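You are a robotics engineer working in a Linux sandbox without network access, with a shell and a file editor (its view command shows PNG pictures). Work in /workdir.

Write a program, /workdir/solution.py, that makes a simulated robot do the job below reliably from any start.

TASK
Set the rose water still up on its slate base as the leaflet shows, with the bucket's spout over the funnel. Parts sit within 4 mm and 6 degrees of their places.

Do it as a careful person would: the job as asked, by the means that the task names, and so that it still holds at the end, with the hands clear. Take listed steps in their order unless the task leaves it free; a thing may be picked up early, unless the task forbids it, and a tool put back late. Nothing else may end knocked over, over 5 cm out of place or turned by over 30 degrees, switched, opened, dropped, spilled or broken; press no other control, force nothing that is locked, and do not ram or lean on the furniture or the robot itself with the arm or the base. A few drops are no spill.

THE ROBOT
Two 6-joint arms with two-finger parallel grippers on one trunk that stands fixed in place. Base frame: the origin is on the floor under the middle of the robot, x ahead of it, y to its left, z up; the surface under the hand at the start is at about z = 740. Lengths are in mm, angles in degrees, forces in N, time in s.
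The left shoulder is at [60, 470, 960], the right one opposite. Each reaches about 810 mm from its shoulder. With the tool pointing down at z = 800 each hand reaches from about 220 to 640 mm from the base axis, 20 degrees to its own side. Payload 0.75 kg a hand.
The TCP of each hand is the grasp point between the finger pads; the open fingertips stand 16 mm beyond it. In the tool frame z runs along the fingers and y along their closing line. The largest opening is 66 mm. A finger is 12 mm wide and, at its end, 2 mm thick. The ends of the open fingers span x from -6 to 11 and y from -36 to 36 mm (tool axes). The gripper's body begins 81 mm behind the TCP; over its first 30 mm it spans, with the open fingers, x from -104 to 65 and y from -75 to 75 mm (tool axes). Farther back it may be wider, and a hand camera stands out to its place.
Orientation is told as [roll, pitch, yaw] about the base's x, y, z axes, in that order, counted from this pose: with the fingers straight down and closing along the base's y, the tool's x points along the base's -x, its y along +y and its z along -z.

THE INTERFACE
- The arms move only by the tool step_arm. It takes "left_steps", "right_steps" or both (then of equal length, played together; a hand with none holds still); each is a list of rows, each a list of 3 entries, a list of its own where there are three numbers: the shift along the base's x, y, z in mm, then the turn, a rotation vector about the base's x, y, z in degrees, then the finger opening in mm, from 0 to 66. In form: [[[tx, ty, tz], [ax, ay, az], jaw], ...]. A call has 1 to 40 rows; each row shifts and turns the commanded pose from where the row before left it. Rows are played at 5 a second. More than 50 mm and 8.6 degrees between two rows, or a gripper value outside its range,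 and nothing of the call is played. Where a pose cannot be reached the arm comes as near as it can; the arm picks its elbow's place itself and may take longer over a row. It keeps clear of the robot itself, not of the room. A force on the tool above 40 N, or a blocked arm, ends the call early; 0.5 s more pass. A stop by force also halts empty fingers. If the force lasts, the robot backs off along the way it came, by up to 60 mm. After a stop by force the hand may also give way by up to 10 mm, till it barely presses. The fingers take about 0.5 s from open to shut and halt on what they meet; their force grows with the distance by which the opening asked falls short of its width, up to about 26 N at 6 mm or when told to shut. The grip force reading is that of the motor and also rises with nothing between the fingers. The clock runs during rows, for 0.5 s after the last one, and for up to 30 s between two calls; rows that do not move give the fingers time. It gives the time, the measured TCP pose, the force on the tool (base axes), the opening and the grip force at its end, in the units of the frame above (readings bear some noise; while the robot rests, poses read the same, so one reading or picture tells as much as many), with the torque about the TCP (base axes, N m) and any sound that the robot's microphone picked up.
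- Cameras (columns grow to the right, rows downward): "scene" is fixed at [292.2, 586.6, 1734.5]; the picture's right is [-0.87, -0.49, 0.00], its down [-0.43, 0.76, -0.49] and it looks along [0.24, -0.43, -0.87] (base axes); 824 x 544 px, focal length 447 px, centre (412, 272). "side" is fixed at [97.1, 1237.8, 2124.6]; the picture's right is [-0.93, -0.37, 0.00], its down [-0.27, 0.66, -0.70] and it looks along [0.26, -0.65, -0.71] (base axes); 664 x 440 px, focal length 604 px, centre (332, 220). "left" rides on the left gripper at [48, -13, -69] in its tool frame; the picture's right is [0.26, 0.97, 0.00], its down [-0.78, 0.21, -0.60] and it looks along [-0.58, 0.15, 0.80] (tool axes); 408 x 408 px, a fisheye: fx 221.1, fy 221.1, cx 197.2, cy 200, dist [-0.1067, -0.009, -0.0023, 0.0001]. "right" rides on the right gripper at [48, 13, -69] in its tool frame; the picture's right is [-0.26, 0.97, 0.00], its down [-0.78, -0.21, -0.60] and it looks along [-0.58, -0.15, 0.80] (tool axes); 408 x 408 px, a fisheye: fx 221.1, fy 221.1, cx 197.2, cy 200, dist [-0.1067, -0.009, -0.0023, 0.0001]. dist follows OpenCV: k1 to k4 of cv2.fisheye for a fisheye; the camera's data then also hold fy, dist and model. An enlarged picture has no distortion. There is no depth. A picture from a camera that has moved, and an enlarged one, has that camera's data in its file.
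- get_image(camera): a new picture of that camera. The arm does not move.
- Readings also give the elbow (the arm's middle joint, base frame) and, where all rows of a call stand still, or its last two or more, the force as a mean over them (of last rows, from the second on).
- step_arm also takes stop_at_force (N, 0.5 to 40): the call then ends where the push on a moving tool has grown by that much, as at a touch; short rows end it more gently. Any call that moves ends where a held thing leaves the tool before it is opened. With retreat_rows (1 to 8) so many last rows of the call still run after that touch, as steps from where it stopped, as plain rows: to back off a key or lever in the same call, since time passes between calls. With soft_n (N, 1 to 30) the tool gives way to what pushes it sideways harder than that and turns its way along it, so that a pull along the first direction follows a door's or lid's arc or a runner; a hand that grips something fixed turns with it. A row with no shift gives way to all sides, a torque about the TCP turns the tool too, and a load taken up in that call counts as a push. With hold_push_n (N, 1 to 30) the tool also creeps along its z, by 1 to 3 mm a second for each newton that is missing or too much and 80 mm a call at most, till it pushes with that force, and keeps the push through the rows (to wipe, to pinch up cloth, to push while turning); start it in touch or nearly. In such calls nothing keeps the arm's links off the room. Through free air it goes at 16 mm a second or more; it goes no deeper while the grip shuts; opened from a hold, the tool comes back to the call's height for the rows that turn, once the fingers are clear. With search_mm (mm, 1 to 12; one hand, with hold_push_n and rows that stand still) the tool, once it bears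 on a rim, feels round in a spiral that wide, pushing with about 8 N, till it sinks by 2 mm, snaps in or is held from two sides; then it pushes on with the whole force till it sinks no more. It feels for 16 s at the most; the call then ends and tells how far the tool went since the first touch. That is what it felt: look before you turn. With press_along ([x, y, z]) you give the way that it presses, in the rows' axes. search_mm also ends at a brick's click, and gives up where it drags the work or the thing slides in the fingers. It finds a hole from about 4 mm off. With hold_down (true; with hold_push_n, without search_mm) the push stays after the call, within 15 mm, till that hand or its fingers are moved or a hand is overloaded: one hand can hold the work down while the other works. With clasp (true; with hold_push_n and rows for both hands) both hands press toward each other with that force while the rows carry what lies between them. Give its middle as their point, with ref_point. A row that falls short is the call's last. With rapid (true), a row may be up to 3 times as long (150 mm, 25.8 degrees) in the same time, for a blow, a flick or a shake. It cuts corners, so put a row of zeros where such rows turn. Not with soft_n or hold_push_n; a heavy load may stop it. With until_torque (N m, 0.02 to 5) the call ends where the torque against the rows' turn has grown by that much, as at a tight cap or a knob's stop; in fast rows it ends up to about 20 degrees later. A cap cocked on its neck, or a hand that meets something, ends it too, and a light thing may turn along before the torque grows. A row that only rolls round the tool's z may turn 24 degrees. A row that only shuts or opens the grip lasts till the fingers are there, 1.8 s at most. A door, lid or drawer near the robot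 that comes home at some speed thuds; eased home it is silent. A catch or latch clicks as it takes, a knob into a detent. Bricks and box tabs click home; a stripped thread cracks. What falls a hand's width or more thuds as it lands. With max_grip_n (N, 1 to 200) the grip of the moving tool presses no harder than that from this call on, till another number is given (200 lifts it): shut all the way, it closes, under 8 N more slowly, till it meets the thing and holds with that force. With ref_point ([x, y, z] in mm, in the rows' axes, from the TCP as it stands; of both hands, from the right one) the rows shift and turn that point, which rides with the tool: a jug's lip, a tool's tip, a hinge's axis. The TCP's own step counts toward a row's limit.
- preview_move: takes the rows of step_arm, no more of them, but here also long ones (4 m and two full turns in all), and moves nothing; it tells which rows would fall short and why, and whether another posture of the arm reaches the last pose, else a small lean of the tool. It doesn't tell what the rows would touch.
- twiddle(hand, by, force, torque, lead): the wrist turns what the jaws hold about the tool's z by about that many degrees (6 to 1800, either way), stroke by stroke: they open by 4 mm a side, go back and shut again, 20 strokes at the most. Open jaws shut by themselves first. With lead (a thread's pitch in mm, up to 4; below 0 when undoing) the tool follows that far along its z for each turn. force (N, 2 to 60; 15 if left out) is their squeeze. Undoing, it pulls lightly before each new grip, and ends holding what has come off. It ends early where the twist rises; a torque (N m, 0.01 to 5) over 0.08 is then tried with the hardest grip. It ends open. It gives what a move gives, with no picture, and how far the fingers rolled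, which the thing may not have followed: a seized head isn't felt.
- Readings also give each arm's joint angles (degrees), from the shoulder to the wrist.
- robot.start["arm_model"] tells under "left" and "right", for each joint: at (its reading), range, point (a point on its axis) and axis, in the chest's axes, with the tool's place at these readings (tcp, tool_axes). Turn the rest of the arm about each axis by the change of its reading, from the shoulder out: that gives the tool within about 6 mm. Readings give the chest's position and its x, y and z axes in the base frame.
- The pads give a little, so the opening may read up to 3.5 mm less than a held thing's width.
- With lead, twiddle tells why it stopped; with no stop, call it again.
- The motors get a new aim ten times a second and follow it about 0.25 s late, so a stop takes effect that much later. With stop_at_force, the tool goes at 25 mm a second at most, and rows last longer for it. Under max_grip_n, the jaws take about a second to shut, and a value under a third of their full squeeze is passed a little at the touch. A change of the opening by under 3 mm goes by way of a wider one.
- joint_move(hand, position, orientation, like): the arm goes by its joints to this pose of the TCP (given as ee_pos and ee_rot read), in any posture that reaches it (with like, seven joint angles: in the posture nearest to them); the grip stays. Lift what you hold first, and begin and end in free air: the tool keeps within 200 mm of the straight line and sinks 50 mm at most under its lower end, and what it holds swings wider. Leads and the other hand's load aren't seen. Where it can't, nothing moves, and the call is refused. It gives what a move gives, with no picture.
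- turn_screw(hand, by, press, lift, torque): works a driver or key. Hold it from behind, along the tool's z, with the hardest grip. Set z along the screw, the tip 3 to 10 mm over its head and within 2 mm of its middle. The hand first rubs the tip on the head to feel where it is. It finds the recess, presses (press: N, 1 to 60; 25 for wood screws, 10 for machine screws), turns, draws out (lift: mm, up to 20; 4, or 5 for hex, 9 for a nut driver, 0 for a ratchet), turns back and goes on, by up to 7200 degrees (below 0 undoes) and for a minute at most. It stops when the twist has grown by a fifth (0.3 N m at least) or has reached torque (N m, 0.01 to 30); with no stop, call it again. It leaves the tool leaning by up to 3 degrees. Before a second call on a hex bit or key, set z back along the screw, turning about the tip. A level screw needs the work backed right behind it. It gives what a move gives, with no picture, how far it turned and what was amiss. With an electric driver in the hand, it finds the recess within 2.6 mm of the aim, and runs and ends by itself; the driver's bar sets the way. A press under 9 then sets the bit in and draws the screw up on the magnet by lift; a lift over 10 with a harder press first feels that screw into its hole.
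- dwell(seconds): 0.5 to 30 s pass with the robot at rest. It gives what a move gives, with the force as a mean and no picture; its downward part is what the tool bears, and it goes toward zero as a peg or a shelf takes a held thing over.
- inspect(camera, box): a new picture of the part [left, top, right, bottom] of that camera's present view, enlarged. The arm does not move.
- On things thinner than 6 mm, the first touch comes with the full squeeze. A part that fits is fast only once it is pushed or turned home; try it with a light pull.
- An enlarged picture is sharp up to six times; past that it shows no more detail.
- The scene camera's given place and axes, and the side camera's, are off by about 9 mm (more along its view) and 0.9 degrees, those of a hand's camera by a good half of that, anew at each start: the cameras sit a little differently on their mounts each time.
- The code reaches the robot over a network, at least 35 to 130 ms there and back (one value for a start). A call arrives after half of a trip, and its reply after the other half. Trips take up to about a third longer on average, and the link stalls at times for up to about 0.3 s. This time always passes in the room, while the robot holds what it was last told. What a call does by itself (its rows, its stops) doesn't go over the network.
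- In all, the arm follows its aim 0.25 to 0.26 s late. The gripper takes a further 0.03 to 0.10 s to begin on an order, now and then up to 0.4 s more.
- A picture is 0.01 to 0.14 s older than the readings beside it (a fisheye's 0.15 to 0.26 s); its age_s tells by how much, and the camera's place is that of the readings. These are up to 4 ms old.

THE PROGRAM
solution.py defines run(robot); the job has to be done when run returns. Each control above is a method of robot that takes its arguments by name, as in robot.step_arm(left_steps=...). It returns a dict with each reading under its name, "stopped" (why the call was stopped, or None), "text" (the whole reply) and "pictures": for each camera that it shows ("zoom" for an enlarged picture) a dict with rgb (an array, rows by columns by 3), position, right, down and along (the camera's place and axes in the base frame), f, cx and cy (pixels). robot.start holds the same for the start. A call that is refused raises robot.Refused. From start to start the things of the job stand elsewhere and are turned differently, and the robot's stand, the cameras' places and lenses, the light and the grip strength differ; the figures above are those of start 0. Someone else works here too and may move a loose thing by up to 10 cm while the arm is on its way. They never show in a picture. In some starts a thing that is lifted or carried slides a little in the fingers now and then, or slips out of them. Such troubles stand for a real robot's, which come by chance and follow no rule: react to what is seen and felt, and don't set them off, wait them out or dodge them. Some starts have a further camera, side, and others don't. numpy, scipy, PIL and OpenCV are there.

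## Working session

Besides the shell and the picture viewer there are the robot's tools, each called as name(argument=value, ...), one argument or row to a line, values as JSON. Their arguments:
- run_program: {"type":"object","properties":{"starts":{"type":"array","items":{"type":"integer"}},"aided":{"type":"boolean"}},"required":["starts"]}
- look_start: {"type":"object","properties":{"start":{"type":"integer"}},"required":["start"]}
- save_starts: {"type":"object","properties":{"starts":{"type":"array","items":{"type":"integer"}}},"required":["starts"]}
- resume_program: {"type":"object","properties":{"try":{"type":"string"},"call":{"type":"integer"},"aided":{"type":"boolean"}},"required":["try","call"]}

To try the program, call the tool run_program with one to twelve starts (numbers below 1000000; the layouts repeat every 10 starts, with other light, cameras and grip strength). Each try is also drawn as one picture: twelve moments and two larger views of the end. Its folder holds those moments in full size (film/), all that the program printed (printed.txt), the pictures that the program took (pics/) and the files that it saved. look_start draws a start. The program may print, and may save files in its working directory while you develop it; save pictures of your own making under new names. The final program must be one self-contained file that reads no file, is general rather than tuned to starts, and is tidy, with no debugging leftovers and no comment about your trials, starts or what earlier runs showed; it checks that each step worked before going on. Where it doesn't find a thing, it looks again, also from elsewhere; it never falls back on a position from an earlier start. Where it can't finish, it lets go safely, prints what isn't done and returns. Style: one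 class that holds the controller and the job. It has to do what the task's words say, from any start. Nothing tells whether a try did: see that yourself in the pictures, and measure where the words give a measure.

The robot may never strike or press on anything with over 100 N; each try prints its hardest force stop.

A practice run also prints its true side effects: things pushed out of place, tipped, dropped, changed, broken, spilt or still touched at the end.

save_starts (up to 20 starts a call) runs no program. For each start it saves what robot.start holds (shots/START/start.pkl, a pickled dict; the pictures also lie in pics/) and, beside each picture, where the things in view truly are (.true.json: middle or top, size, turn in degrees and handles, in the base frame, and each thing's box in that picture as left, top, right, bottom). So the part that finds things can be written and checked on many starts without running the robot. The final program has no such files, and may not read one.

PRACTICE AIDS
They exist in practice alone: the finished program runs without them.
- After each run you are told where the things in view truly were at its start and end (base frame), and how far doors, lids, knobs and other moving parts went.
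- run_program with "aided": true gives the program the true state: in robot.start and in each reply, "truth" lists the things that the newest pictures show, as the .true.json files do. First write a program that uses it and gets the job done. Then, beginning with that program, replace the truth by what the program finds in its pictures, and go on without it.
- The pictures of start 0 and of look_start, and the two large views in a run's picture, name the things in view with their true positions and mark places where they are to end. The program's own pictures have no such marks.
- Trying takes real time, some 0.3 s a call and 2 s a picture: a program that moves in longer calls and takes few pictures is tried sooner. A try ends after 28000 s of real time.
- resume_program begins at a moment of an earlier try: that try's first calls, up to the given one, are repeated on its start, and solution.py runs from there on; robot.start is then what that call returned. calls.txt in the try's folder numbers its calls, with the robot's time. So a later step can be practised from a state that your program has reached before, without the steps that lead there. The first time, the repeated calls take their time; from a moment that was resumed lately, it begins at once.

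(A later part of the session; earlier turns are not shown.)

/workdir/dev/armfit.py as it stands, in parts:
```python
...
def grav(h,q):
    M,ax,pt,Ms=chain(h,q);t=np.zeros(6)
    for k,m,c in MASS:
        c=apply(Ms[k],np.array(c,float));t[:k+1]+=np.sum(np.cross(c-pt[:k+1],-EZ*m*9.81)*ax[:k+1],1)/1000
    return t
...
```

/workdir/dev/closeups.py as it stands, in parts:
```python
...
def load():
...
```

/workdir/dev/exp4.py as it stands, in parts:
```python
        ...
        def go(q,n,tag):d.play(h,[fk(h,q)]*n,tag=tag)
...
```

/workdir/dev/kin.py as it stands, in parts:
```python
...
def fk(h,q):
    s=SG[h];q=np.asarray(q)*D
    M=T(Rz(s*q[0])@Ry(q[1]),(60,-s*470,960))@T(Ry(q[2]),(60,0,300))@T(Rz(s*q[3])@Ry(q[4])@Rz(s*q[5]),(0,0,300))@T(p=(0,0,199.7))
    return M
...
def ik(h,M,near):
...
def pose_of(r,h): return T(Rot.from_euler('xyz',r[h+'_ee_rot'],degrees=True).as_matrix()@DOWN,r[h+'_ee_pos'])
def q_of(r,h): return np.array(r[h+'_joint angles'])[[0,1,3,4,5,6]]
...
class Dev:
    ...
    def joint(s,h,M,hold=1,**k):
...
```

```bash
cd /workdir; cat src/a_geometry.py; cat dev/kin.py; cat dev/exp4.py
```

```text
from functools import cached_property

import cv2
import numpy as np
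from scipy.spatial import ConvexHull
from scipy.spatial.transform import Rotation

DEG = np.pi / 180
EX, EY, EZ = np.eye(3)


# ---------------------------------------------------------------- rigid motion

def norm(v):
    return np.sqrt(np.sum(np.square(v), axis=-1))


def unit(v):
    return v / (norm(v)[..., None] + 1e-12)


def skew(v):
    return np.array([[0, -v[2], v[1]], [v[2], 0, -v[0]], [-v[1], v[0], 0.0]])


def turn(vector):
    """Rotation matrix of a rotation vector."""
    return cv2.Rodrigues(np.asarray(vector, float))[0]


def turn_vector(matrix):
    return Rotation.from_matrix(matrix).as_rotvec()


def angle_between(a, b):
    return np.arctan2(norm(np.cross(a, b)), np.sum(a * b, axis=-1))


def swing(a, b):
    """The smallest rotation that takes direction a to direction b."""
    return turn(unit(np.cross(a, b)) * angle_between(a, b))


def frame(rotation=None, position=(0, 0, 0)):
    pose = np.eye(4)
    if rotation is not None:
        pose[:3, :3] = rotation
    pose[:3, 3] = position
    return pose


def shift(vector):
    return frame(None, vector)


def inverse(pose):
    return frame(pose[:3, :3].T, -pose[:3, 3] @ pose[:3, :3])


def apply(pose, points):
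    return points @ pose[:3, :3].T + pose[:3, 3]


def nudge(pose, twist, pivot):
    """The pose turned by twist[3:] about the pivot and shifted by twist[:3]."""
    rotation = turn(twist[3:])
    return frame(rotation, pivot + twist[:3] - rotation @ pivot) @ pose


def lever(arm):
    """Carries a twist over to a pivot that lies `arm` away from its own."""
    matrix = np.eye(6)
    matrix[:3, 3:] = -skew(arm)
    return matrix


def circle(count):
    angles = np.arange(count) * 2 * np.pi / count
    return np.cos(angles), np.sin(angles)


# ---------------------------------------------------------------------- solids
# A solid has `grid`, its surface as rows of closed loops, and a signed distance.

class Lathe:
    """An outline of (radius, height) points turned about an upright axis."""

    def __init__(self, outline, colour=None, at=(0, 0, 0)):
        self.colour, self.at = colour, np.array(at, float)
        self.corners = corners = np.array(outline, float)
        rows = corners if corners[0, 0] == 0 else np.vstack([corners, corners[:2]])
        cos, sin = circle(60 if corners[:, 0].max() > 10 else 24)
        radius, height = rows[:, :1], rows[:, 1:]
        self.grid = np.stack([radius * cos, radius * sin, height + 0 * cos], -1) + self.at
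        self.low = corners[:, 1].min() - 8

    @cached_property
    def table(self):
        corners = self.corners
        cells = np.stack(np.meshgrid(np.arange(0, corners[:, 0].max() + 8, .25),
                                     np.arange(self.low, corners[:, 1].max() + 8, .25), indexing="ij"), -1)
        distance, inside = np.full(cells.shape[:2], 1e3), np.zeros(cells.shape[:2], bool)
        for a, b in zip(corners, np.roll(corners, -1, 0)):
            if a[0] or b[0]:
                share = np.clip((cells - a) @ (b - a) / ((b - a) @ (b - a)), 0, 1)
                distance = np.minimum(distance, norm(cells - a - share[..., None] * (b - a)))
            if a[1] != b[1]:
                crossing = a[0] + (cells[..., 1] - a[1]) * (b[0] - a[0]) / (b[1] - a[1])
                inside ^= ((a[1] > cells[..., 1]) != (b[1] > cells[..., 1])) & (cells[..., 0] < crossing)
        return np.where(inside, -distance, distance)

    def distance(self, points):
        r = np.hypot(points[..., 0] - self.at[0], points[..., 1] - self.at[1]) * 4
        z = (points[..., 2] - self.at[2] - self.low) * 4
        i = np.minimum(r, self.table.shape[0] - 1)
        j = np.minimum(np.maximum(z, 0), self.table.shape[1] - 1)
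        return self.table[(i + .5).astype(int), (j + .5).astype(int)] + np.hypot(r - i, z - j) / 4


class Tube:
    """A round tube along a path of (x, z) points in the plane y = 0."""

    def __init__(self, path, radius, colour=None):
        self.colour, self.radius = colour, radius
        self.path = np.insert(np.array(path, float), 1, 0, axis=1)
        legs = unit(np.diff(self.path, axis=0))
        across = np.cross(EY, unit(np.vstack([legs[:1], legs]) + np.vstack([legs, legs[-1:]])))
        cos, sin = circle(24)
        loops = self.path[:, None] + radius * (cos[:, None] * across[:, None] + sin[:, None] * EY)
        self.grid = np.concatenate([0 * loops[:1] + self.path[0], loops, 0 * loops[:1] + self.path[-1]])

    def distance(self, points):
        legs, offset = np.diff(self.path, axis=0), points[..., None, :] - self.path[:-1]
        share = np.clip(np.sum(offset * legs, -1) / np.sum(legs * legs, -1), 0, 1)
        return norm(offset - share[..., None] * legs).min(-1) - self.radius


class Block:
    """A convex solid through loops of as many corners each."""

    def __init__(self, loops, colour=None):
        self.colour, loops = colour, np.array(loops, float)
        if np.cross(loops[0, 1] - loops[0, 0], loops[0, 2] - loops[0, 1]) @ (loops[-1, 0] - loops[0, 0]) < 0:
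            loops = loops[:, ::-1]
        caps = 0 * loops + loops.mean(1, keepdims=True)
        self.grid = np.concatenate([caps[:1], loops, caps[-1:]])
        self.planes = np.unique(ConvexHull(loops.reshape(-1, 3)).equations.round(5), axis=0)

    def distance(self, points):
        return (points @ self.planes[:, :3].T + self.planes[:, 3]).max(-1)


def box(xs, ys, zs, colour=None, pose=np.eye(4)):
    loops = [[(xs[i], ys[j], z) for i, j in ((0, 0), (1, 0), (1, 1), (0, 1))] for z in zs]
    return Block(apply(pose, np.array(loops, float)), colour)


def grid_edges(grid):
    """Both ends of each edge of a surface grid, and the normals of its two faces."""
    beside = np.roll(grid, -1, 1)
    normal = unit(np.cross(beside[1:] - grid[:-1], grid[1:] - beside[:-1]))
    pairs = ((grid[:-1], grid[1:-1]), (grid[1:], beside[1:-1]), (normal, normal[:-1]),
             (np.roll(normal, 1, 1), normal[1:]))
    return [np.concatenate([along.reshape(-1, 3), around.reshape(-1, 3)]) for along, around in pairs]


class Shape:
    """A rigid union of solids, with short pieces of all its edges."""

    def __init__(self, solids, step=1.5):
        self.solids = solids
        edges = [grid_edges(solid.grid) for solid in solids]
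        start, end, face_a, face_b = (np.concatenate(column) for column in zip(*edges))
        length, bend = norm(end - start), np.sum(face_a * face_b, 1)
        count = np.ceil(length / step).astype(int) * (bend < .9999)
        self.edge = edge = np.repeat(np.arange(len(count)), count)
        self.share = (np.arange(len(edge)) - np.repeat(np.cumsum(count) - count, count) + .5) / count[edge]
        self.point = start[edge] + self.share[:, None] * (end - start)[edge]
        self.tangent, self.length = unit(end - start)[edge], length[edge] / count[edge]
        self.face_a, self.face_b, self.sharp = face_a[edge], face_b[edge], bend[edge] < np.cos(28 * DEG)
        self.solid = np.repeat(np.arange(len(solids)), [len(e[0]) for e in edges])[edge]
        self.centre = (start.min(0) + start.max(0)) / 2
        self.radius = norm(start - self.centre).max()

    def distance(self, points):
        return np.min([solid.distance(points) for solid in self.solids], axis=0)

    def hides(self, points, eye, margin):
        """Which of the lines from the points to the eye come nearer to the shape than the margin."""
        ray, offset = unit(eye - points), self.centre - points
        middle = np.sum(offset * ray, 1)
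        half = np.sqrt(np.maximum((self.radius + 2) ** 2 - np.sum(offset ** 2, 1) + middle ** 2, 0))
        gone, last = np.maximum(middle - half, .8), np.minimum(middle + half, norm(eye - points) - 15)
        hidden, live = np.zeros(len(points), bool), np.flatnonzero(gone < last)
        while len(live):
            gap = self.distance(points[live] + gone[live, None] * ray[live])
            hidden[live] = gap < margin
            gone[live] += np.maximum(.9 * gap, 1.2)
            live = live[(gap >= margin) & (gone[live] < last[live])]
        return hidden

    def contour(self, eye):
        """The edge pieces that show from the eye, and which of them lie on an outline."""
        sight = eye - self.point
        a, b = np.sum(sight * self.face_a, 1), np.sum(sight * self.face_b, 1)
        outline = a * b < 0
        index = np.flatnonzero(outline | (self.sharp & (a > 0) & (b > 0)))
        index = index[~self.hides(self.point[index], eye, -.3)]
        return index, outline[index]
import numpy as np, pickle, time
from scipy.spatial.transform import Rotation as Rot
D=np.pi/180
def Rx(a): c,s=np.cos(a),np.sin(a); return np.array([[1,0,0],[0,c,-s],[0,s,c]])
def Ry(a): c,s=np.cos(a),np.sin(a); return np.array([[c,0,s],[0,1,0],[-s,0,c]])
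def Rz(a): c,s=np.cos(a),np.sin(a); return np.array([[c,-s,0],[s,c,0],[0,0,1]])
def T(R=np.eye(3),p=(0,0,0)):
    M=np.eye(4);M[:3,:3]=R;M[:3,3]=p;return M
DOWN=np.diag([-1.,1,-1])
SG={'left':-1,'right':1}
def fk(h,q):
    s=SG[h];q=np.asarray(q)*D
    M=T(Rz(s*q[0])@Ry(q[1]),(60,-s*470,960))@T(Ry(q[2]),(60,0,300))@T(Rz(s*q[3])@Ry(q[4])@Rz(s*q[5]),(0,0,300))@T(p=(0,0,199.7))
    return M
L1=np.hypot(60,300);A1=np.arctan2(60,300)
def ik(h,M,near):
    s=SG[h];w=M[:3,3]-199.7*M[:3,2]-[60,-s*470,960]
    az=np.arctan2(w[1],w[0]);r=np.hypot(w[0],w[1]);d=np.hypot(r,w[2])
    c=(d*d-L1*L1-300**2)/(2*L1*300)
    if abs(c)>1: return None
    b=np.arccos(c);a=np.arctan2(r,w[2])-np.arctan2(300*np.sin(b),L1+300*np.cos(b))
    q1=a-A1;q2=b+A1
    W=(Rz(az)@Ry(q1+q2)).T@M[:3,:3]
    best=None
    for f in(1,):
        p=f*np.arccos(np.clip(W[2,2],-1,1));u=np.arctan2(f*W[1,2],f*W[0,2]);v=np.arctan2(f*W[2,1],-f*W[2,0])
        q=np.array([s*az,q1,q2,s*u,p,s*v])/D
        e=np.abs(q-near).sum()
        if best is None or e<best[0]:best=(e,q)
    return best[1]
def pose_of(r,h): return T(Rot.from_euler('xyz',r[h+'_ee_rot'],degrees=True).as_matrix()@DOWN,r[h+'_ee_pos'])
def q_of(r,h): return np.array(r[h+'_joint angles'])[[0,1,3,4,5,6]]
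def tool(p,az=0,tilt=0,roll=0): return T(Rz(az*D)@Ry(-tilt*D)@DOWN@Rz(roll*D),p)
class Dev:
    def __init__(s,robot):
        s.r=robot;s.last=robot.start;s.cmd={h:pose_of(robot.start,h) for h in SG};s.jaw={h:66 for h in SG};s.log=[];s.t0=time.time()
        s.log.append(dict(kind='start',rep=robot.start,cmd={h:s.cmd[h].copy() for h in SG}))
    def rows(s,h,poses):
        out=[]
        for M in poses:
            C=s.cmd[h];out.append([(M[:3,3]-C[:3,3]).tolist(),(Rot.from_matrix(M[:3,:3]@C[:3,:3].T).as_rotvec()/D).tolist(),s.jaw[h]]);s.cmd[h]=M
        return out
    def play(s,h,poses,tag='',**k):
        for i in range(0,len(poses),40):
            t=time.time();s.last=s.r.step_arm(**{h+'_steps':s.rows(h,poses[i:i+40])},**k)
            s.log.append(dict(kind='move',tag=tag,hand=h,n=len(poses[i:i+40]),rep=s.last,cmd={h:s.cmd[h].copy() for h in SG},wall=time.time()-t))
            if s.last['stopped']: print('STOP',s.last['stopped'])
        return s.last
    def line(s,h,M,step=30,deg=7,hold=1,**k):
        C=s.cmd[h];w=Rot.from_matrix(M[:3,:3]@C[:3,:3].T).as_rotvec();d=M[:3,3]-C[:3,3]
        n=max(1,int(np.ceil(max(np.linalg.norm(d)/step,np.linalg.norm(w)/D/deg))))
        return s.play(h,[T(Rot.from_rotvec(w*i/n).as_matrix()@C[:3,:3],C[:3,3]+d*i/n) for i in range(1,n+1)]+[M]*hold,**k)
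    def joint(s,h,M,hold=1,**k):
        q0=ik(h,s.cmd[h],q_of(s.last,h));q1=ik(h,M,q0)
        if q1 is None: print('unreachable',M[:3,3]);return None
        n=1
        while True:
            P=[fk(h,q0+(q1-q0)*i/n) for i in range(n+1)]
            if all(np.linalg.norm(a[:3,3]-b[:3,3])<35 and Rot.from_matrix(a[:3,:3]@b[:3,:3].T).magnitude()<7.5*D for a,b in zip(P,P[1:])) and np.abs(q1-q0).max()/n<10:break
            n+=1
        return s.play(h,P[1:]+[P[-1]]*hold,**k)
    def pic(s,cam,box=None,tag=''):
        t=time.time()
        r=s.r.get_image(camera=cam) if box is None else s.r.inspect(camera=cam,box=[float(b) for b in box])
        p=r['pictures'][cam if box is None else 'zoom']
        s.log.append(dict(kind='pic',tag=tag,cam=cam,box=box,pic=p,rep=s.last,truth=r.get('truth'),text=r['text'],cmd={h:s.cmd[h].copy() for h in SG},wall=time.time()-t))
        return p
    def save(s,name='log.pkl'):
        pickle.dump(s.log,open(name,'wb'))
        print('wall',time.time()-s.t0,'pic',np.mean([l['wall'] for l in s.log if l['kind']=='pic'] or [0]),'move',np.mean([l['wall'] for l in s.log if l['kind']=='move'] or [0]))
def cam_T(p): return T(np.array([p['right'],p['down'],p['along']]).T,p['position'])
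def proj(p,X,C=None):
    C=cam_T(p) if C is None else C
    x=(np.asarray(X,float)-C[:3,3])@C[:3,:3]
    if p.get('model')=='fisheye':
        r=np.hypot(x[...,0],x[...,1])+1e-9;t=np.arctan2(r,x[...,2]);k=p['dist'];t2=t*t
        s=t*(1+t2*(k[0]+t2*(k[1]+t2*(k[2]+t2*k[3]))))/r
    else: s=1/x[...,2]
    return np.stack([p['f']*x[...,0]*s+p['cx'],p.get('fy',p['f'])*x[...,1]*s+p['cy']],-1)
def box_of(p,c,r,C=None):
    u=proj(p,np.array(c)+r*np.vstack([np.eye(3),-np.eye(3)]),C);H,W=p['rgb'].shape[:2]
    return [max(0,u[:,0].min()),max(0,u[:,1].min()),min(W,u[:,0].max()),min(H,u[:,1].max())]
import os,json,glob
def run(robot):
    st=int(os.getcwd().split('start')[-1])
    d=Dev(robot); rng=np.random.default_rng(st)
    def anchor(h,M):
        e=Rot.from_matrix(M[:3,:3]@DOWN.T).as_euler('xyz',degrees=True);q=ik(h,M,np.zeros(6))
        d.last=robot.joint_move(hand=h,position=M[:3,3].tolist(),orientation=e.tolist(),like=np.insert(q,2,0).tolist());d.cmd[h]=M
        d.log.append(dict(kind='move',tag='anchor',hand=h,n=0,rep=d.last,cmd={h:d.cmd[h].copy() for h in SG},wall=0));print(d.last['text'][:200])
    home={h:tool([330,-SG[h]*470,1080],0,10) for h in SG}
    for h in SG:anchor(h,home[h])
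    if st>=20:
        h='left' if st%2==0 else 'right';s=-SG[h]
        def go(q,n,tag):d.play(h,[fk(h,q)]*n,tag=tag)
        for i in range(22):
            while True:
                p=np.array([rng.uniform(350,620),s*rng.uniform(-120,330),rng.uniform(940,1040)])
                M=tool(p,np.degrees(np.arctan2(p[1]-s*470,p[0]-60))+rng.uniform(-15,15),rng.uniform(0,60),rng.uniform(-60,60))
                q=ik(h,M,np.zeros(6))
                if q is not None and q[2]>25 and q[4]>20:break
            sg=rng.choice([-1,1],6);d.joint(h,fk(h,q-2.2*sg),hold=1,tag='pre');d.joint(h,M,hold=3,tag='big')
        for M in(tool([520,s*20,930],-s*44,45,0),tool([450,s*150,960],-s*39,20,0)):
            q=ik(h,M,np.zeros(6));d.joint(h,fk(h,q-2),tag='pre');go(q,4,'up');a=ik(h,pose_of(d.last,h),q)-q
            d.joint(h,fk(h,q+2),tag='pre');go(q,4,'dn');b=ik(h,pose_of(d.last,h),q)-q
            c=-(a+b)/2;db=(b-a)/2;print(c,db)
            for i in range(36):
                cur=ik(h,pose_of(d.last,h),q);dl=np.zeros(6);dl[:3]=rng.choice([-1,0,1],3)*rng.choice([.05,.1,.2,.5],3);n=(2,4,7)[i%3]
                d.play(h,[fk(h,cur+c+dl+db*np.sign(dl))]*n+[fk(h,cur+c+dl)],tag='pulse');d.log[-1].update(dl=dl,cur=cur,c=c,db=db)
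                if i%9==8:
                    d.last=robot.dwell(seconds=4);d.log.append(dict(kind='move',tag='dwell',hand=h,n=0,rep=d.last,cmd={h:d.cmd[h].copy() for h in SG},wall=0))
        return d.save()
    things={}
    for f in glob.glob(f'/workdir/shots/{st%10}/pics/*.true.json'):
        for t in json.load(open(f))['things']:things[t['name']]=t
    def cell(p,C,x0,x1,y0,y1):
        X=np.array([(x,y,z) for x in np.linspace(x0,x1,3) for y in np.linspace(y0,y1,3) for z in(740,800)]);u=proj(p,X,C);H,W=p['rgb'].shape[:2]
        return [max(0,u[:,0].min()),max(0,u[:,1].min()),min(W,u[:,0].max()),min(H,u[:,1].max())]
    for cam in('scene','side'):
        if cam in robot.start['pictures']:
            for y in(-450,-150,150,450):
                b=cell(robot.start['pictures'][cam],None,270,790,y-190,y+190)
                if b[2]-b[0]>20 and b[3]-b[1]>20:d.pic(cam,b,tag='tile')
    for h in SG:
        s=-SG[h];p0=robot.start['pictures'][h];mount=np.linalg.inv(pose_of(robot.start,h))@cam_T(p0)
        for y,az in((115,-20),(345,-10),(575,0)):
            d.joint(h,tool([350,s*y,1090],s*az,18),hold=3);C=pose_of(d.last,h)@mount
            if y==345:
                d.pic(h,[30,90,380,330],tag='jaw');d.jaw[h]=30;d.line(h,d.cmd[h],hold=4);d.pic(h,[90,110,310,300],tag='jaw');d.jaw[h]=66;d.line(h,d.cmd[h],hold=4)
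            for x0,x1 in((240,540),(490,830)):d.pic(h,cell(p0,C,x0,x1,s*y-150,s*y+150),tag='tile')
            for n,t in things.items():
                c=np.array(t['centre'],float)
                if abs(c[1]-s*y)<=115 and 'board' not in n and 'slate' not in n:d.pic(h,box_of(p0,c+rng.normal(0,5,3),85,C),tag='part');d.log[-1]['thing']=t
        d.joint(h,home[h])
    d.save()
```

```bash
cd /workdir; python - <<'E'
s=open('dev/exp4.py').read()
s=s.replace("d.joint(h,fk(h,q-2),tag='pre');go(q,4,'up')","d.joint(h,fk(h,q-2),tag='pre');d.joint(h,M,hold=3,tag='up')")
s=s.replace("d.joint(h,fk(h,q+2),tag='pre');go(q,4,'dn')","d.joint(h,fk(h,q+2),tag='pre');d.joint(h,M,hold=3,tag='dn')")
open('dev/exp4.py','w').write(s)
E
cat dev/kin.py dev/exp4.py > solution.py; cat dev/lag.py
```

```text
from armfit import *
for run in('004_start0','004_start10'):
  L=pickle.load(open(f'/workdir/runs/{run}/log.pkl','rb'))
  for h in('left','right'):
    A=[l for l in L if l['kind']=='move' and l['hand']==h and l['tag']=='big'];R=[]
    for a,b in zip(A,A[1:]):
        q=kin.ik(h,kin.pose_of(b['rep'],h),kin.q_of(b['rep'],h));c=kin.ik(h,b['cmd'][h],q);c0=kin.ik(h,a['cmd'][h],q)
        w=np.r_[b['rep'][h+'_ft_force'],b['rep'][h+'_ft_torque']];M,ax,pt,Ms=chain(h,q);tau=np.cross(ax,M[:3,3]-pt)@w[:3]/1000+ax@w[3:]
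        R.append((c-q,np.sign(c-c0)*(abs(c-c0)>1.5),grav(h,q),tau,q-kin.q_of(b['rep'],h)))
    R=np.array(R);print(run,h,'ik-reading',R[:,4].mean(0),R[:,4].std(0))
    for j in range(6):
        k=R[:,1,j]!=0;X=np.c_[np.ones(k.sum()),R[k,1,j],R[k,2,j]];y=R[k,0,j];b=np.linalg.lstsq(X,y,rcond=1e-6)[0]
        X2=np.c_[np.ones(len(R)),R[:,3,j],R[:,2,j]];b2=np.linalg.lstsq(X2,R[:,0,j],rcond=1e-6)[0]
        print('  j',j,'c,db,g',b,'rms %.2f'%(y-X@b).std(),'| c,tau,g',b2,'rms %.2f'%(R[:,0,j]-X2@b2).std(),'g range',R[:,2,j].min().round(1),R[:,2,j].max().round(1))
p=[l for l in L if l['kind']=='pic'][0]['pic'];print({k:v for k,v in p.items() if k!='rgb'})
L=pickle.load(open('/workdir/runs/006_start10/log.pkl','rb'))
for l in L[:8]:
    if l['kind']=='pic' and l['box'] is not None:print(np.array(l['box']),{k:v for k,v in l['pic'].items() if k in('f','cx','cy','age_s')})
from models0 import truths
for s in range(10):print(s,[(t['name'][:7],t['centre'],t['yaw']) for t in truths(s).values() if 'leaf' in t['name'] or 'board' in t['name']])
print([t for s in range(10) for t in truths(s).values() if 'leaf' in t['name']][:1])
```

run_program(
  starts=[22,27],
)

```text
start 22: the program ran to its end; ended at 272 s after 134 calls; force stops 0; side effects: none; picture: runs/008_start22/film.png
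truly, at the start (base frame, mm): slate still base middle [537.0, -17.0, 757.0], turned 85.0 degrees; spirit burner middle [355.0, -149.0, 752.0], turned 59.0 degrees; brass wick holder middle [607.0, 277.0, 753.0], turned -34.0 degrees; black pot stand middle [284.0, 412.0, 773.0], turned 30.0 degrees; copper pot middle [425.0, 230.0, 788.0], turned -90.0 degrees; sieve plate middle [306.0, 120.0, 753.0], turned -49.0 degrees; copper column middle [581.0, 459.0, 776.0], turned 148.0 degrees; rose petal basket middle [379.0, 436.0, 774.0], turned -164.0 degrees; onion dome middle [639.0, 208.0, 769.0], turned -76.0 degrees; rose water bottle middle [433.0, -340.0, 795.0], turned 12.0 degrees; drip funnel middle [304.0, -291.0, 770.0], turned -115.0 degrees; wooden pillar middle [579.0, -393.0, 817.0], turned 150.0 degrees; cooling bucket middle [313.0, -529.0, 764.0], turned -172.0 degrees; cooling coil middle [567.0, -511.0, 786.0], turned 112.0 degrees; arched steam pipe middle [367.0, -2.0, 764.0], turned -144.0 degrees; boiler parts board middle [440.0, 295.0, 748.0], turned -90.0 degrees
truly, at the end (base frame, mm): slate still base middle [537.0, -17.0, 757.0], turned 85.0 degrees; spirit burner middle [355.0, -149.0, 752.0], turned 59.0 degrees; brass wick holder middle [607.0, 277.0, 753.0], turned -34.0 degrees; black pot stand middle [284.0, 412.0, 773.0], turned 30.0 degrees; copper pot middle [425.0, 230.0, 788.0], turned -90.0 degrees; sieve plate middle [306.0, 120.0, 753.0], turned -49.0 degrees; copper column middle [581.0, 459.0, 776.0], turned 148.0 degrees; rose petal basket middle [379.0, 436.0, 774.0], turned -164.0 degrees; onion dome middle [639.0, 208.0, 769.0], turned -76.0 degrees; rose water bottle middle [433.0, -340.0, 795.0], turned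 12.0 degrees; drip funnel middle [304.0, -291.0, 770.0], turned -115.0 degrees; wooden pillar middle [579.0, -393.0, 817.0], turned 150.0 degrees; cooling bucket middle [313.0, -529.0, 764.0], turned -172.0 degrees; cooling coil middle [567.0, -511.0, 786.0], turned 112.0 degrees; arched steam pipe middle [367.0, -2.0, 764.0], turned -144.0 degrees; boiler parts board middle [440.0, 295.0, 748.0], turned -90.0 degrees
t: 1.9
left_ee_pos: [330.5, 468.9, 1075.2]
left_ee_rot: [-0.1, -8.9, -0.1]
left_ft_force: [2.9, -0.5, 1.9]
left_ft_torque: [0.04, 0.03, 0.05]
left_grip_width: 66.0
left_gripper_force: 0.1
left_joint a
t: 3.7
left_ee_pos: [330.2, 469.0, 1074.9]
left_ee_rot: [-0.1, -8.8, -0.1]
left_ft_force: [2.4, -0.3, 0.8]
left_ft_torque: [0.02, 0.03, 0.04]
left_grip_width: 66.0
left_gripper_force: 0.1
left_joint a
[ 0.00173886 -1.26554161 -0.56375865  0.12204787 -0.3723098  -0.19053664] [ 0.02411307  0.56542427  0.39832371  0.3044813   0.23350876 -0.39705101]
[-0.1691804  -1.04614581 -0.54331939  0.09558903 -0.31063447 -0.36456126] [ 0.3777257   0.63325205  0.40353509  0.09724584 -0.03793773  0.35454564]
wall 264.234224319458 pic 0.0 move 1.72777982968003

start 27: the program ran to its end; ended at 271 s after 134 calls; force stops 0; side effects: none; picture: runs/008_start27/film.png
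truly, at the start (base frame, mm): slate still base middle [488.0, -5.0, 757.0], turned -13.0 degrees; spirit burner middle [467.0, 375.0, 761.0], turned -5.0 degrees; brass wick holder middle [495.0, 448.0, 753.0], turned -69.0 degrees; black pot stand middle [594.0, 282.0, 777.0], turned 71.0 degrees; copper pot middle [443.0, 167.0, 788.0], turned -177.0 degrees; sieve plate middle [536.0, 151.0, 762.0], turned -137.0 degrees; copper column middle [615.0, 170.0, 785.0], turned 100.0 degrees; rose petal basket middle [518.0, 300.0, 778.0], turned -87.0 degrees; onion dome middle [621.0, 479.0, 771.0], turned -113.0 degrees; rose water bottle middle [316.0, -286.0, 786.0], turned -86.0 degrees; drip funnel middle [368.0, -160.0, 761.0], turned -83.0 degrees; wooden pillar middle [692.0, -175.0, 808.0], turned -167.0 degrees; cooling bucket middle [605.0, -435.0, 790.0], turned -169.0 degrees; cooling coil middle [490.0, -165.0, 786.0], turned 118.0 degrees; arched steam pipe middle [420.0, -275.0, 768.0], turned 98.0 degrees; cooler parts board middle [494.0, -352.0, 752.0], turned -91.0 degrees
truly, at the end (base frame, mm): slate still base middle [488.0, -5.0, 757.0], turned -13.0 degrees; spirit burner middle [467.0, 375.0, 761.0], turned -5.0 degrees; brass wick holder middle [495.0, 448.0, 753.0], turned -69.0 degrees; black pot stand middle [594.0, 282.0, 777.0], turned 71.0 degrees; copper pot middle [443.0, 167.0, 788.0], turned -177.0 degrees; sieve plate middle [536.0, 151.0, 762.0], turned -137.0 degrees; copper column middle [615.0, 170.0, 785.0], turned 100.0 degrees; rose petal basket middle [518.0, 300.0, 778.0], turned -87.0 degrees; onion dome middle [621.0, 479.0, 771.0], turned -113.0 degrees; rose water bottle middle [316.0, -286.0, 786.0],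 turned -86.0 degrees; drip funnel middle [368.0, -160.0, 761.0], turned -83.0 degrees; wooden pillar middle [692.0, -175.0, 808.0], turned -167.0 degrees; cooling bucket middle [605.0, -435.0, 790.0], turned -169.0 degrees; cooling coil middle [490.0, -165.0, 786.0], turned 118.0 degrees; arched steam pipe middle [420.0, -275.0, 768.0], turned 98.0 degrees; cooler parts board middle [494.0, -352.0, 752.0], turned -91.0 degrees
t: 1.9
left_ee_pos: [331.0, 468.6, 1076.2]
left_ee_rot: [0.0, -8.9, 0.0]
left_ft_force: [2.8, -1.1, 1.3]
left_ft_torque: [0.01, 0.01, 0.04]
left_grip_width: 66.0
left_gripper_force: 0.0
left_joint ang
t: 3.5
left_ee_pos: [330.6, 468.7, 1076.0]
left_ee_rot: [0.0, -9.0, 0.0]
left_ft_force: [2.4, -0.3, 1.8]
left_ft_torque: [-0.01, 0.08, 0.02]
left_grip_width: 66.0
left_gripper_force: 0.0
left_joint an
[-4.68813652e-02 -1.17820576e+00 -1.05973897e+00 -9.00879894e-04
 -1.11840877e-01 -1.95093051e-01] [ 0.12733145  0.79491679  0.44598907  0.17105679 -0.09269324 -0.05060279]
[-0.03560717 -1.18339921 -0.60494031 -0.01946487 -0.25985271 -0.17283421] [0.16186938 0.62917367 0.47779346 0.28923971 0.13993461 0.22832738]
wall 265.16699290275574 pic 0.0 move 1.7294137442289894
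```

```bash
cd /workdir/dev; export OMP_NUM_THREADS=1 OPENBLAS_NUM_THREADS=1; cat > lag2.py <<'E'
from armfit import *
np.set_printoptions(precision=2,suppress=True,linewidth=170)
for run,h in(('008_start22','left'),('008_start27','right')):
    L=pickle.load(open(f'/workdir/runs/{run}/log.pkl','rb'))
    R=[]
    for a,b in zip(L,L[1:]):
        if b.get('tag')!='big':continue
        q=kin.ik(h,kin.pose_of(b['rep'],h),kin.q_of(b['rep'],h));c=kin.ik(h,b['cmd'][h],q);c0=kin.ik(h,a['cmd'][h],q)
        R.append((c-q,np.sign(c-c0),grav(h,q),q-kin.q_of(b['rep'],h)))
    R=np.array(R);print(run,h,'ik-reading',R[:,3].mean(0),R[:,3].std(0))
    for j in range(6):
        X=np.c_[np.ones(len(R)),R[:,1,j],R[:,2,j]];y=R[:,0,j];b=np.linalg.lstsq(X,y,rcond=1e-6)[0]
        print('  j',j,'c,db,g',b,'rms %.2f'%(y-X@b).std(),'g range',R[:,2,j].min().round(1),R[:,2,j].max().round(1))
    for l in [l for l in L if l.get('tag') in('pulse','dwell')][:22]:
        q=kin.ik(h,kin.pose_of(l['rep'],h),kin.q_of(l['rep'],h))
        if l['tag']=='pulse':print(l['n'],l['dl'][:3],q-l['cur'],kin.pose_of(l['rep'],h)[:3,3]-kin.fk(h,l['cur']+l['dl'])[:3,3])
        else:print('dwell',q-pq)
        pq=q
E
python lag2.py
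```

```text
008_start22 left ik-reading [ 0.   -0.12  0.18 -0.   -0.1   0.05] [0.03 0.06 0.12 0.07 0.08 0.06]
  j 0 c,db,g [-0.04  0.13  0.  ] rms 0.16 g range 0.0 0.0
  j 1 c,db,g [-0.52  0.66 -0.06] rms 0.22 g range 6.2 13.8
  j 2 c,db,g [ 2.7   0.3  -0.61] rms 0.43 g range 5.0 6.0
  j 3 c,db,g [ 0.11  0.09 -0.3 ] rms 0.21 g range -0.3 0.2
  j 4 c,db,g [-0.04  0.17 -0.23] rms 0.33 g range 0.1 0.8
  j 5 c,db,g [-0.07  0.11  3.15] rms 0.22 g range -0.1 0.1
3 [ 0.   0.1 -0.2] [ 0.05  0.02 -0.41 -0.44  0.49  0.28] [-0.08  0.27  1.28]
5 [0.  0.2 0. ] [-0.03  0.03 -0.12 -0.08  0.49  0.12] [-0.05  0.76  1.62]
8 [ 0.2  0.  -0.2] [-0.01  0.   -0.46 -0.21 -0.14  0.18] [3.   0.83 2.17]
3 [0.5  0.5  0.05] [ 0.18  0.26  0.01 -0.1   0.33 -0.07] [2.33 2.96 2.23]
5 [ 0.    0.5  -0.05] [-0.02  0.25 -0.06  0.03  0.11 -0.04] [0.11 0.09 2.6 ]
8 [0.1 0.  0.2] [ 0.04  0.01 -0.02  0.11  0.41 -0.15] [0.34 0.44 0.52]
3 [-0.1  0.1  0.1] [-0.03  0.    0.01 -0.02  0.09 -0.08] [-0.27 -0.69  1.52]
5 [ 0.5   0.   -0.05] [ 0.42 -0.   -0.33 -0.55 -0.26  0.43] [ 2.64 -0.19  2.64]
8 [-0.1   0.05  0.2 ] [ 0.01  0.05  0.04 -0.07  0.21 -0.01] [-0.6  -0.88  0.68]
dwell [ 0.03 -0.04  0.02 -0.18 -0.08  0.26]
3 [0.1  0.05 0.  ] [-0.05 -0.03 -0.03  0.37  0.05 -0.29] [0.82 0.75 0.96]
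5 [0.  0.  0.2] [ 0.02  0.    0.21 -0.23  0.09  0.22] [-0.05  0.35 -0.27]
8 [-0.05 -0.2   0.2 ] [ 0.01 -0.07  0.07 -0.47 -0.2   0.43] [ 0.71 -0.7  -0.1 ]
3 [-0.05  0.05  0.  ] [ 0.01  0.01  0.01 -0.23 -0.01  0.21] [-0.15 -0.23  0.46]
5 [0.  0.2 0.5] [-0.   -0.01  0.76 -0.59 -0.05  0.37] [0.1  1.3  0.56]
8 [0.  0.2 0.2] [ 0.05  0.08  0.31 -0.82 -0.17  0.69] [0.63 0.46 1.02]
3 [-0.05  0.1   0.2 ] [-0.   -0.01  0.04 -0.29  0.08  0.17] [ 0.47 -0.55  2.21]
5 [ 0.5   0.05 -0.2 ] [ 0.43 -0.02  0.03 -0.77  0.01  0.63] [ 0.76  2.15 -0.76]
8 [ 0.    0.05 -0.05] [-0.    0.   -0.02 -0.35  0.12  0.15] [0.18 0.73 0.1 ]
dwell [ 0.01 -0.04 -0.07  0.01  0.11 -0.01]
3 [ 0.  -0.5  0.2] [ 0.01 -0.11  0.02 -0.5   0.1   0.37] [ 0.66  0.44 -3.2 ]
5 [ 0.  -0.5  0.2] [ 0.05 -0.27  0.19 -0.01 -0.11  0.13] [-0.34 -0.47 -2.2 ]
008_start27 right ik-reading [-0.01 -0.1   0.12  0.03 -0.05  0.02] [0.03 0.04 0.07 0.12 0.06 0.14]
  j 0 c,db,g [-0.01  0.15  0.  ] rms 0.07 g range 0.0 0.0
  j 1 c,db,g [-0.25  0.71 -0.08] rms 0.18 g range 5.9 12.6
  j 2 c,db,g [-1.12  0.55  0.06] rms 0.28 g range 5.2 5.9
  j 3 c,db,g [ 0.05 -0.03 -0.72] rms 0.22 g range -0.2 0.2
  j 4 c,db,g [ 0.18  0.2  -0.58] rms 0.18 g range 0.1 0.8
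  j 5 c,db,g [-0.04  0.42  2.74] rms 0.22 g range -0.0 0.1
3 [0.05 0.   0.  ] [ 0.02 -0.05 -0.05 -0.5   0.01  0.24] [ 0.99 -0.59  0.9 ]
5 [-0.2  -0.05 -0.5 ] [-0.04  0.01 -0.62  0.28  0.01 -0.28] [-1.24  1.93  0.17]
8 [-0.2  0.2  0. ] [ 0.02  0.28 -0.02 -0.12 -0.16  0.27] [-1.31  1.94 -0.37]
3 [-0.2  0.   0.5] [-0.02  0.02  0.18 -0.69 -0.18  0.61] [0.7  2.12 2.57]
5 [-0.5  0.  -0.1] [-0.39 -0.03 -0.51 -0.03 -0.06  0.02] [0.69 2.27 3.38]
8 [ 0.  -0.5  0. ] [ 0.   -0.29 -0.02  0.35 -0.29 -0.17] [ 0.06  0.87 -1.49]
3 [-0.5   0.   -0.05] [-0.37  0.   -0.33  0.01 -0.17 -0.13] [0.16 2.29 2.44]
5 [0.5 0.2 0. ] [ 0.5   0.17 -0.06 -0.02 -0.11  0.24] [0.43 0.38 1.05]
8 [0.1 0.2 0.2] [-0.01  0.3   0.12 -0.18  0.28  0.16] [ 0.76 -1.44 -1.2 ]
dwell [ 0.02 -0.03 -0.12  0.03 -0.05  0.06]
3 [-0.5  0.   0. ] [-0.36 -0.03  0.03  0.03  0.1  -0.14] [-1.4   0.94 -0.1 ]
5 [0.2 0.  0.2] [-0.02  0.02 -0.02 -0.    0.3  -0.31] [ 1.91 -1.68  0.65]
8 [ 0.2 -0.2 -0.5] [ 0.05 -0.05 -0.92 -0.19 -0.23  0.13] [3.01 0.19 1.93]
3 [ 0.   -0.05  0.  ] [-0.02  0.   -0.03  0.17 -0.18 -0.03] [0.37 0.37 0.04]
5 [-0.2  -0.2  -0.05] [-0.05 -0.06 -0.36  0.54 -0.29 -0.53] [-0.34  3.17  1.37]
8 [-0.1 -0.2 -0.1] [ 0.04 -0.08 -0.24 -0.16 -0.28  0.11] [-0.1   1.82  0.39]
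3 [-0.05  0.1   0.  ] [-0.02  0.05 -0.05 -0.06  0.11 -0.31] [-0.14  0.16  0.74]
5 [ 0.2   0.   -0.05] [ 0.08  0.01 -0.42 -0.07 -0.5  -0.02] [2.93 0.91 3.83]
8 [ 0.   0.1 -0.2] [-0.01  0.21 -0.47  0.07 -0.24  0.  ] [1.14 1.16 1.35]
dwell [-0.   -0.01  0.01  0.01  0.1  -0.01]
3 [0.  0.  0.1] [-0.01  0.05 -0.05 -0.23  0.4  -0.08] [ 0.1  -0.61 -0.45]
5 [0.5 0.5 0. ] [ 0.41  0.63  0.01  0.66  0.16 -0.67] [-0.27 -0.47 -1.98]
```

```bash
cd /workdir/dev; export OMP_NUM_THREADS=1 OPENBLAS_NUM_THREADS=1
python - <<'E'
import pickle,numpy as np,cv2
L=pickle.load(open('/workdir/runs/007_start18/log.pkl','rb'))
P=[l for l in L if l['kind']=='pic' and l['tag']=='tile']
print([(l['cam'],l['pic']['rgb'].shape,round(l['pic']['f'])) for l in P])
S=[l['pic']['rgb'] for l in P if l['cam']=='scene']
def pad(a,h,w):o=np.zeros((h,w,3),np.uint8);o[:a.shape[0],:a.shape[1]]=a[:h,:w];return o
S=[pad(a,544,824) for a in S]
cv2.imwrite('/workdir/view/a.png',np.vstack([np.hstack(S[:2]),np.hstack(S[2:4])])[...,::-1])
H=[pad(l['pic']['rgb'],408,408) for l in P if l['cam'] in('left','right')]
cv2.imwrite('/workdir/view/b.png',np.vstack([np.hstack(H[i:i+4]) for i in(0,4,8)])[...,::-1])
E
cat camfit.py | head -120
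```

```text
[('scene', (544, 824, 3), 2418), ('scene', (544, 824, 3), 2031), ('scene', (544, 824, 3), 1672), ('scene', (544, 824, 3), 1361), ('side', (440, 664, 3), 1182), ('side', (440, 664, 3), 952), ('side', (440, 664, 3), 1003), ('side', (440, 664, 3), 1176), ('left', (408, 408, 3), 95), ('left', (408, 408, 3), 478), ('left', (408, 408, 3), 95), ('left', (408, 408, 3), 481), ('left', (408, 408, 3), 95), ('left', (408, 408, 3), 480), ('right', (408, 408, 3), 95), ('right', (408, 408, 3), 480), ('right', (408, 408, 3), 95), ('right', (408, 408, 3), 482), ('right', (408, 408, 3), 95), ('right', (408, 408, 3), 481)]
from fitshape import *
from models0 import SH,key,truth_pose,truths
from kin import pose_of,q_of
def scene(s):return {n:(SH[key(n)],truth_pose(t)) for n,t in truths(s).items() if t['tilt']<2}
def fingers(w):
    return Shape([Block(np.array([[(-1.5,g,16),(8.3,g,16),(8.3,g+1.3,16),(-1.5,g+1.3,16)],[(-19,g+4.8,-30),(17.3,g+4.8,-30),(17.3,g+21.8,-30),(-19,g+21.8,-30)],[(-32,g+6,-62),(30,g+6,-62),(30,g+24,-62),(-32,g+24,-62)]])*[1,s,1]) for s in(1,-1) for g in[w/2+.2]])
FG=fingers(66)
def edges(p,C,W,Tool=None,step=2.):
    out=[];H,Wd=p['rgb'].shape[:2]
    for j,(n,(sh,B)) in enumerate(W.items()):
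        i,s=sh.contour(apply(inverse(B),C[:3,3]));X=apply(B,sh.point[i]);u=proj(p,X,C);x=apply(inverse(C),X)
        ok=(x[:,2]>30)&(u>4).all(1)&(u<[Wd-4,H-4]).all(1)
        if p.get('model')=='fisheye':ok&=norm(u-[p['cx'],p['cy']])<200
        ok&=(np.cumsum(sh.length[i]*p['f']/norm(x))//step!=np.cumsum(np.r_[0,(sh.length[i]*p['f']/norm(x))[:-1]])//step)
        out.append((X[ok],(sh.tangent[i]@B[:3,:3].T)[ok],s[ok],np.full(ok.sum(),j)))
    X,t,s,j=(np.concatenate(c) for c in zip(*out));ok=np.ones(len(X),bool)
    for k,(n,(sh,B)) in enumerate(list(W.items())+([('f',(FG,Tool))] if Tool is not None else [])):
        I=inverse(B);ok&=~(sh.hides(apply(I,X),apply(I,C[:3,3]),4 if n=='f' else -.4)&(j!=k))
    return dict(p=X[ok],t=t[ok],sil=s[ok],j=j[ok])
def maps(p,blur):
    F=fp.feat(p);gx=cv2.Sobel(F,-1,1,0)/8;gy=cv2.Sobel(F,-1,0,1)/8;M=[]
    for a in np.arange(8)*np.pi/8:
        g=np.linalg.norm(gx*np.cos(a)+gy*np.sin(a),axis=2);h=np.linalg.norm(-gx*np.sin(a)+gy*np.cos(a),axis=2);g=np.maximum(g-h,0)
        M.append(cv2.GaussianBlur(cv2.dilate(g*g/(g*g+.03**2),np.ones((3,3))),(0,0),blur))
    return np.pad(np.array(M),((0,0),(1,1),(1,1)))
def Jcam(p,C,X):
    u=proj(p,X,C);return np.stack([(proj(p,X,nudge(C,e*h,C[:3,3]))-u)/h for e,h in zip(np.eye(6),[.01]*3+[1e-5]*3)],-1)
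def coarse(p,C,W,Tool,sp,sr):
    rng=np.random.default_rng(0);E=edges(p,C,W,Tool,8);X=E['p'][E['sil']];u=proj(p,X,C);t=unit(proj(p,X+.1*E['t'][E['sil']],C)-u);J=Jcam(p,C,X)
    b=np.round((np.arctan2(t[:,1],t[:,0])+np.pi/2)/(np.pi/8)).astype(int)%8;mu=np.zeros(6);P=np.diag([sp**2]*3+[(sr*DEG)**2]*3)
    for blur in(4,4,3,3,2,2,1.5):
        M=maps(p,blur);d=rng.multivariate_normal(mu,P,4000);w=(u+(J@d.T).transpose(2,0,1)).astype(int)+1
        S=M[b,np.clip(w[...,1],0,M.shape[1]-1),np.clip(w[...,0],0,M.shape[2]-1)].mean(1);k=np.argsort(-S)[:60];mu=d[k[:10]].mean(0);P=np.cov(d[k].T)*1.3
    return nudge(C,mu,C[:3,3])
def measure(p,C,E,sig):
    X,u,n,s,w=fp.lines(p,C,np.eye(4),E,max(3,3*sig));w=w*np.exp(-.5*(s/sig)**2);Ws=w.sum(1);r=(w*s).sum(1)/(Ws+1e-9)
    return n,r,Ws/(Ws+.15)*np.where(E['sil'],1,.4)
def fine(p,C,W,Tool,sigs=(3,2,2,1.5,1.5,1,1,1,.7,.7,.7,.7,.7,.7)):
    for k,sig in enumerate(sigs):
        if k%5==0:E=edges(p,C,W,Tool)
        n,r,w=measure(p,C,E,sig);J=np.einsum('ij,ijk->ik',n,Jcam(p,C,E['p']));H=(J.T*w)@J+np.eye(6)*1e-3
        C=nudge(C,np.linalg.solve(H,(J.T*w)@r)*1.2,C[:3,3])
    return C,w.sum()/np.where(E['sil'],1,.4).sum(),(E,n,r,w,J,H)
def show(p,C,E,up=1):
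    im=cv2.resize(p['rgb'][:,:,::-1].copy(),None,fx=up,fy=up,interpolation=cv2.INTER_CUBIC)
    for a,b in (proj(p,E['p'],C)*up).astype(int):
        if 0<=a<im.shape[1] and 0<=b<im.shape[0]:im[b,a]=(0,255,0)
    return im
if __name__=='__main__':
    run=sys.argv[1];s=int(run.split('start')[1]);W=scene(s);L=pickle.load(open(f'/workdir/runs/{run}/log.pkl','rb'));out=[];ims=[]
    for i,l in enumerate(L):
        if l['kind']!='pic' or l['cam']=='scene':continue
        p=l['pic'];h=l['cam'];C0=cam_T(p);Tl=pose_of(l['rep'],h);rel=inverse(C0)@Tl
        C=coarse(p,C0,W,Tl,8,2.5);C,q,x=fine(p,C,W,C@rel);out.append(dict(i=i,h=h,C=C,C0=C0,q=q,T=Tl,j=q_of(l['rep'],h),tag=l['tag'],cmd=l['cmd'][h],H=x[-1]))
        if len(ims)<3:ims.append(show(p,C,x[0]))
    pickle.dump(out,open(f'/workdir/dev/cam_{run}.pkl','wb'));print(run,' '.join('%.2f'%o['q'] for o in out));sheet(ims,3,'c'+str(s))
```

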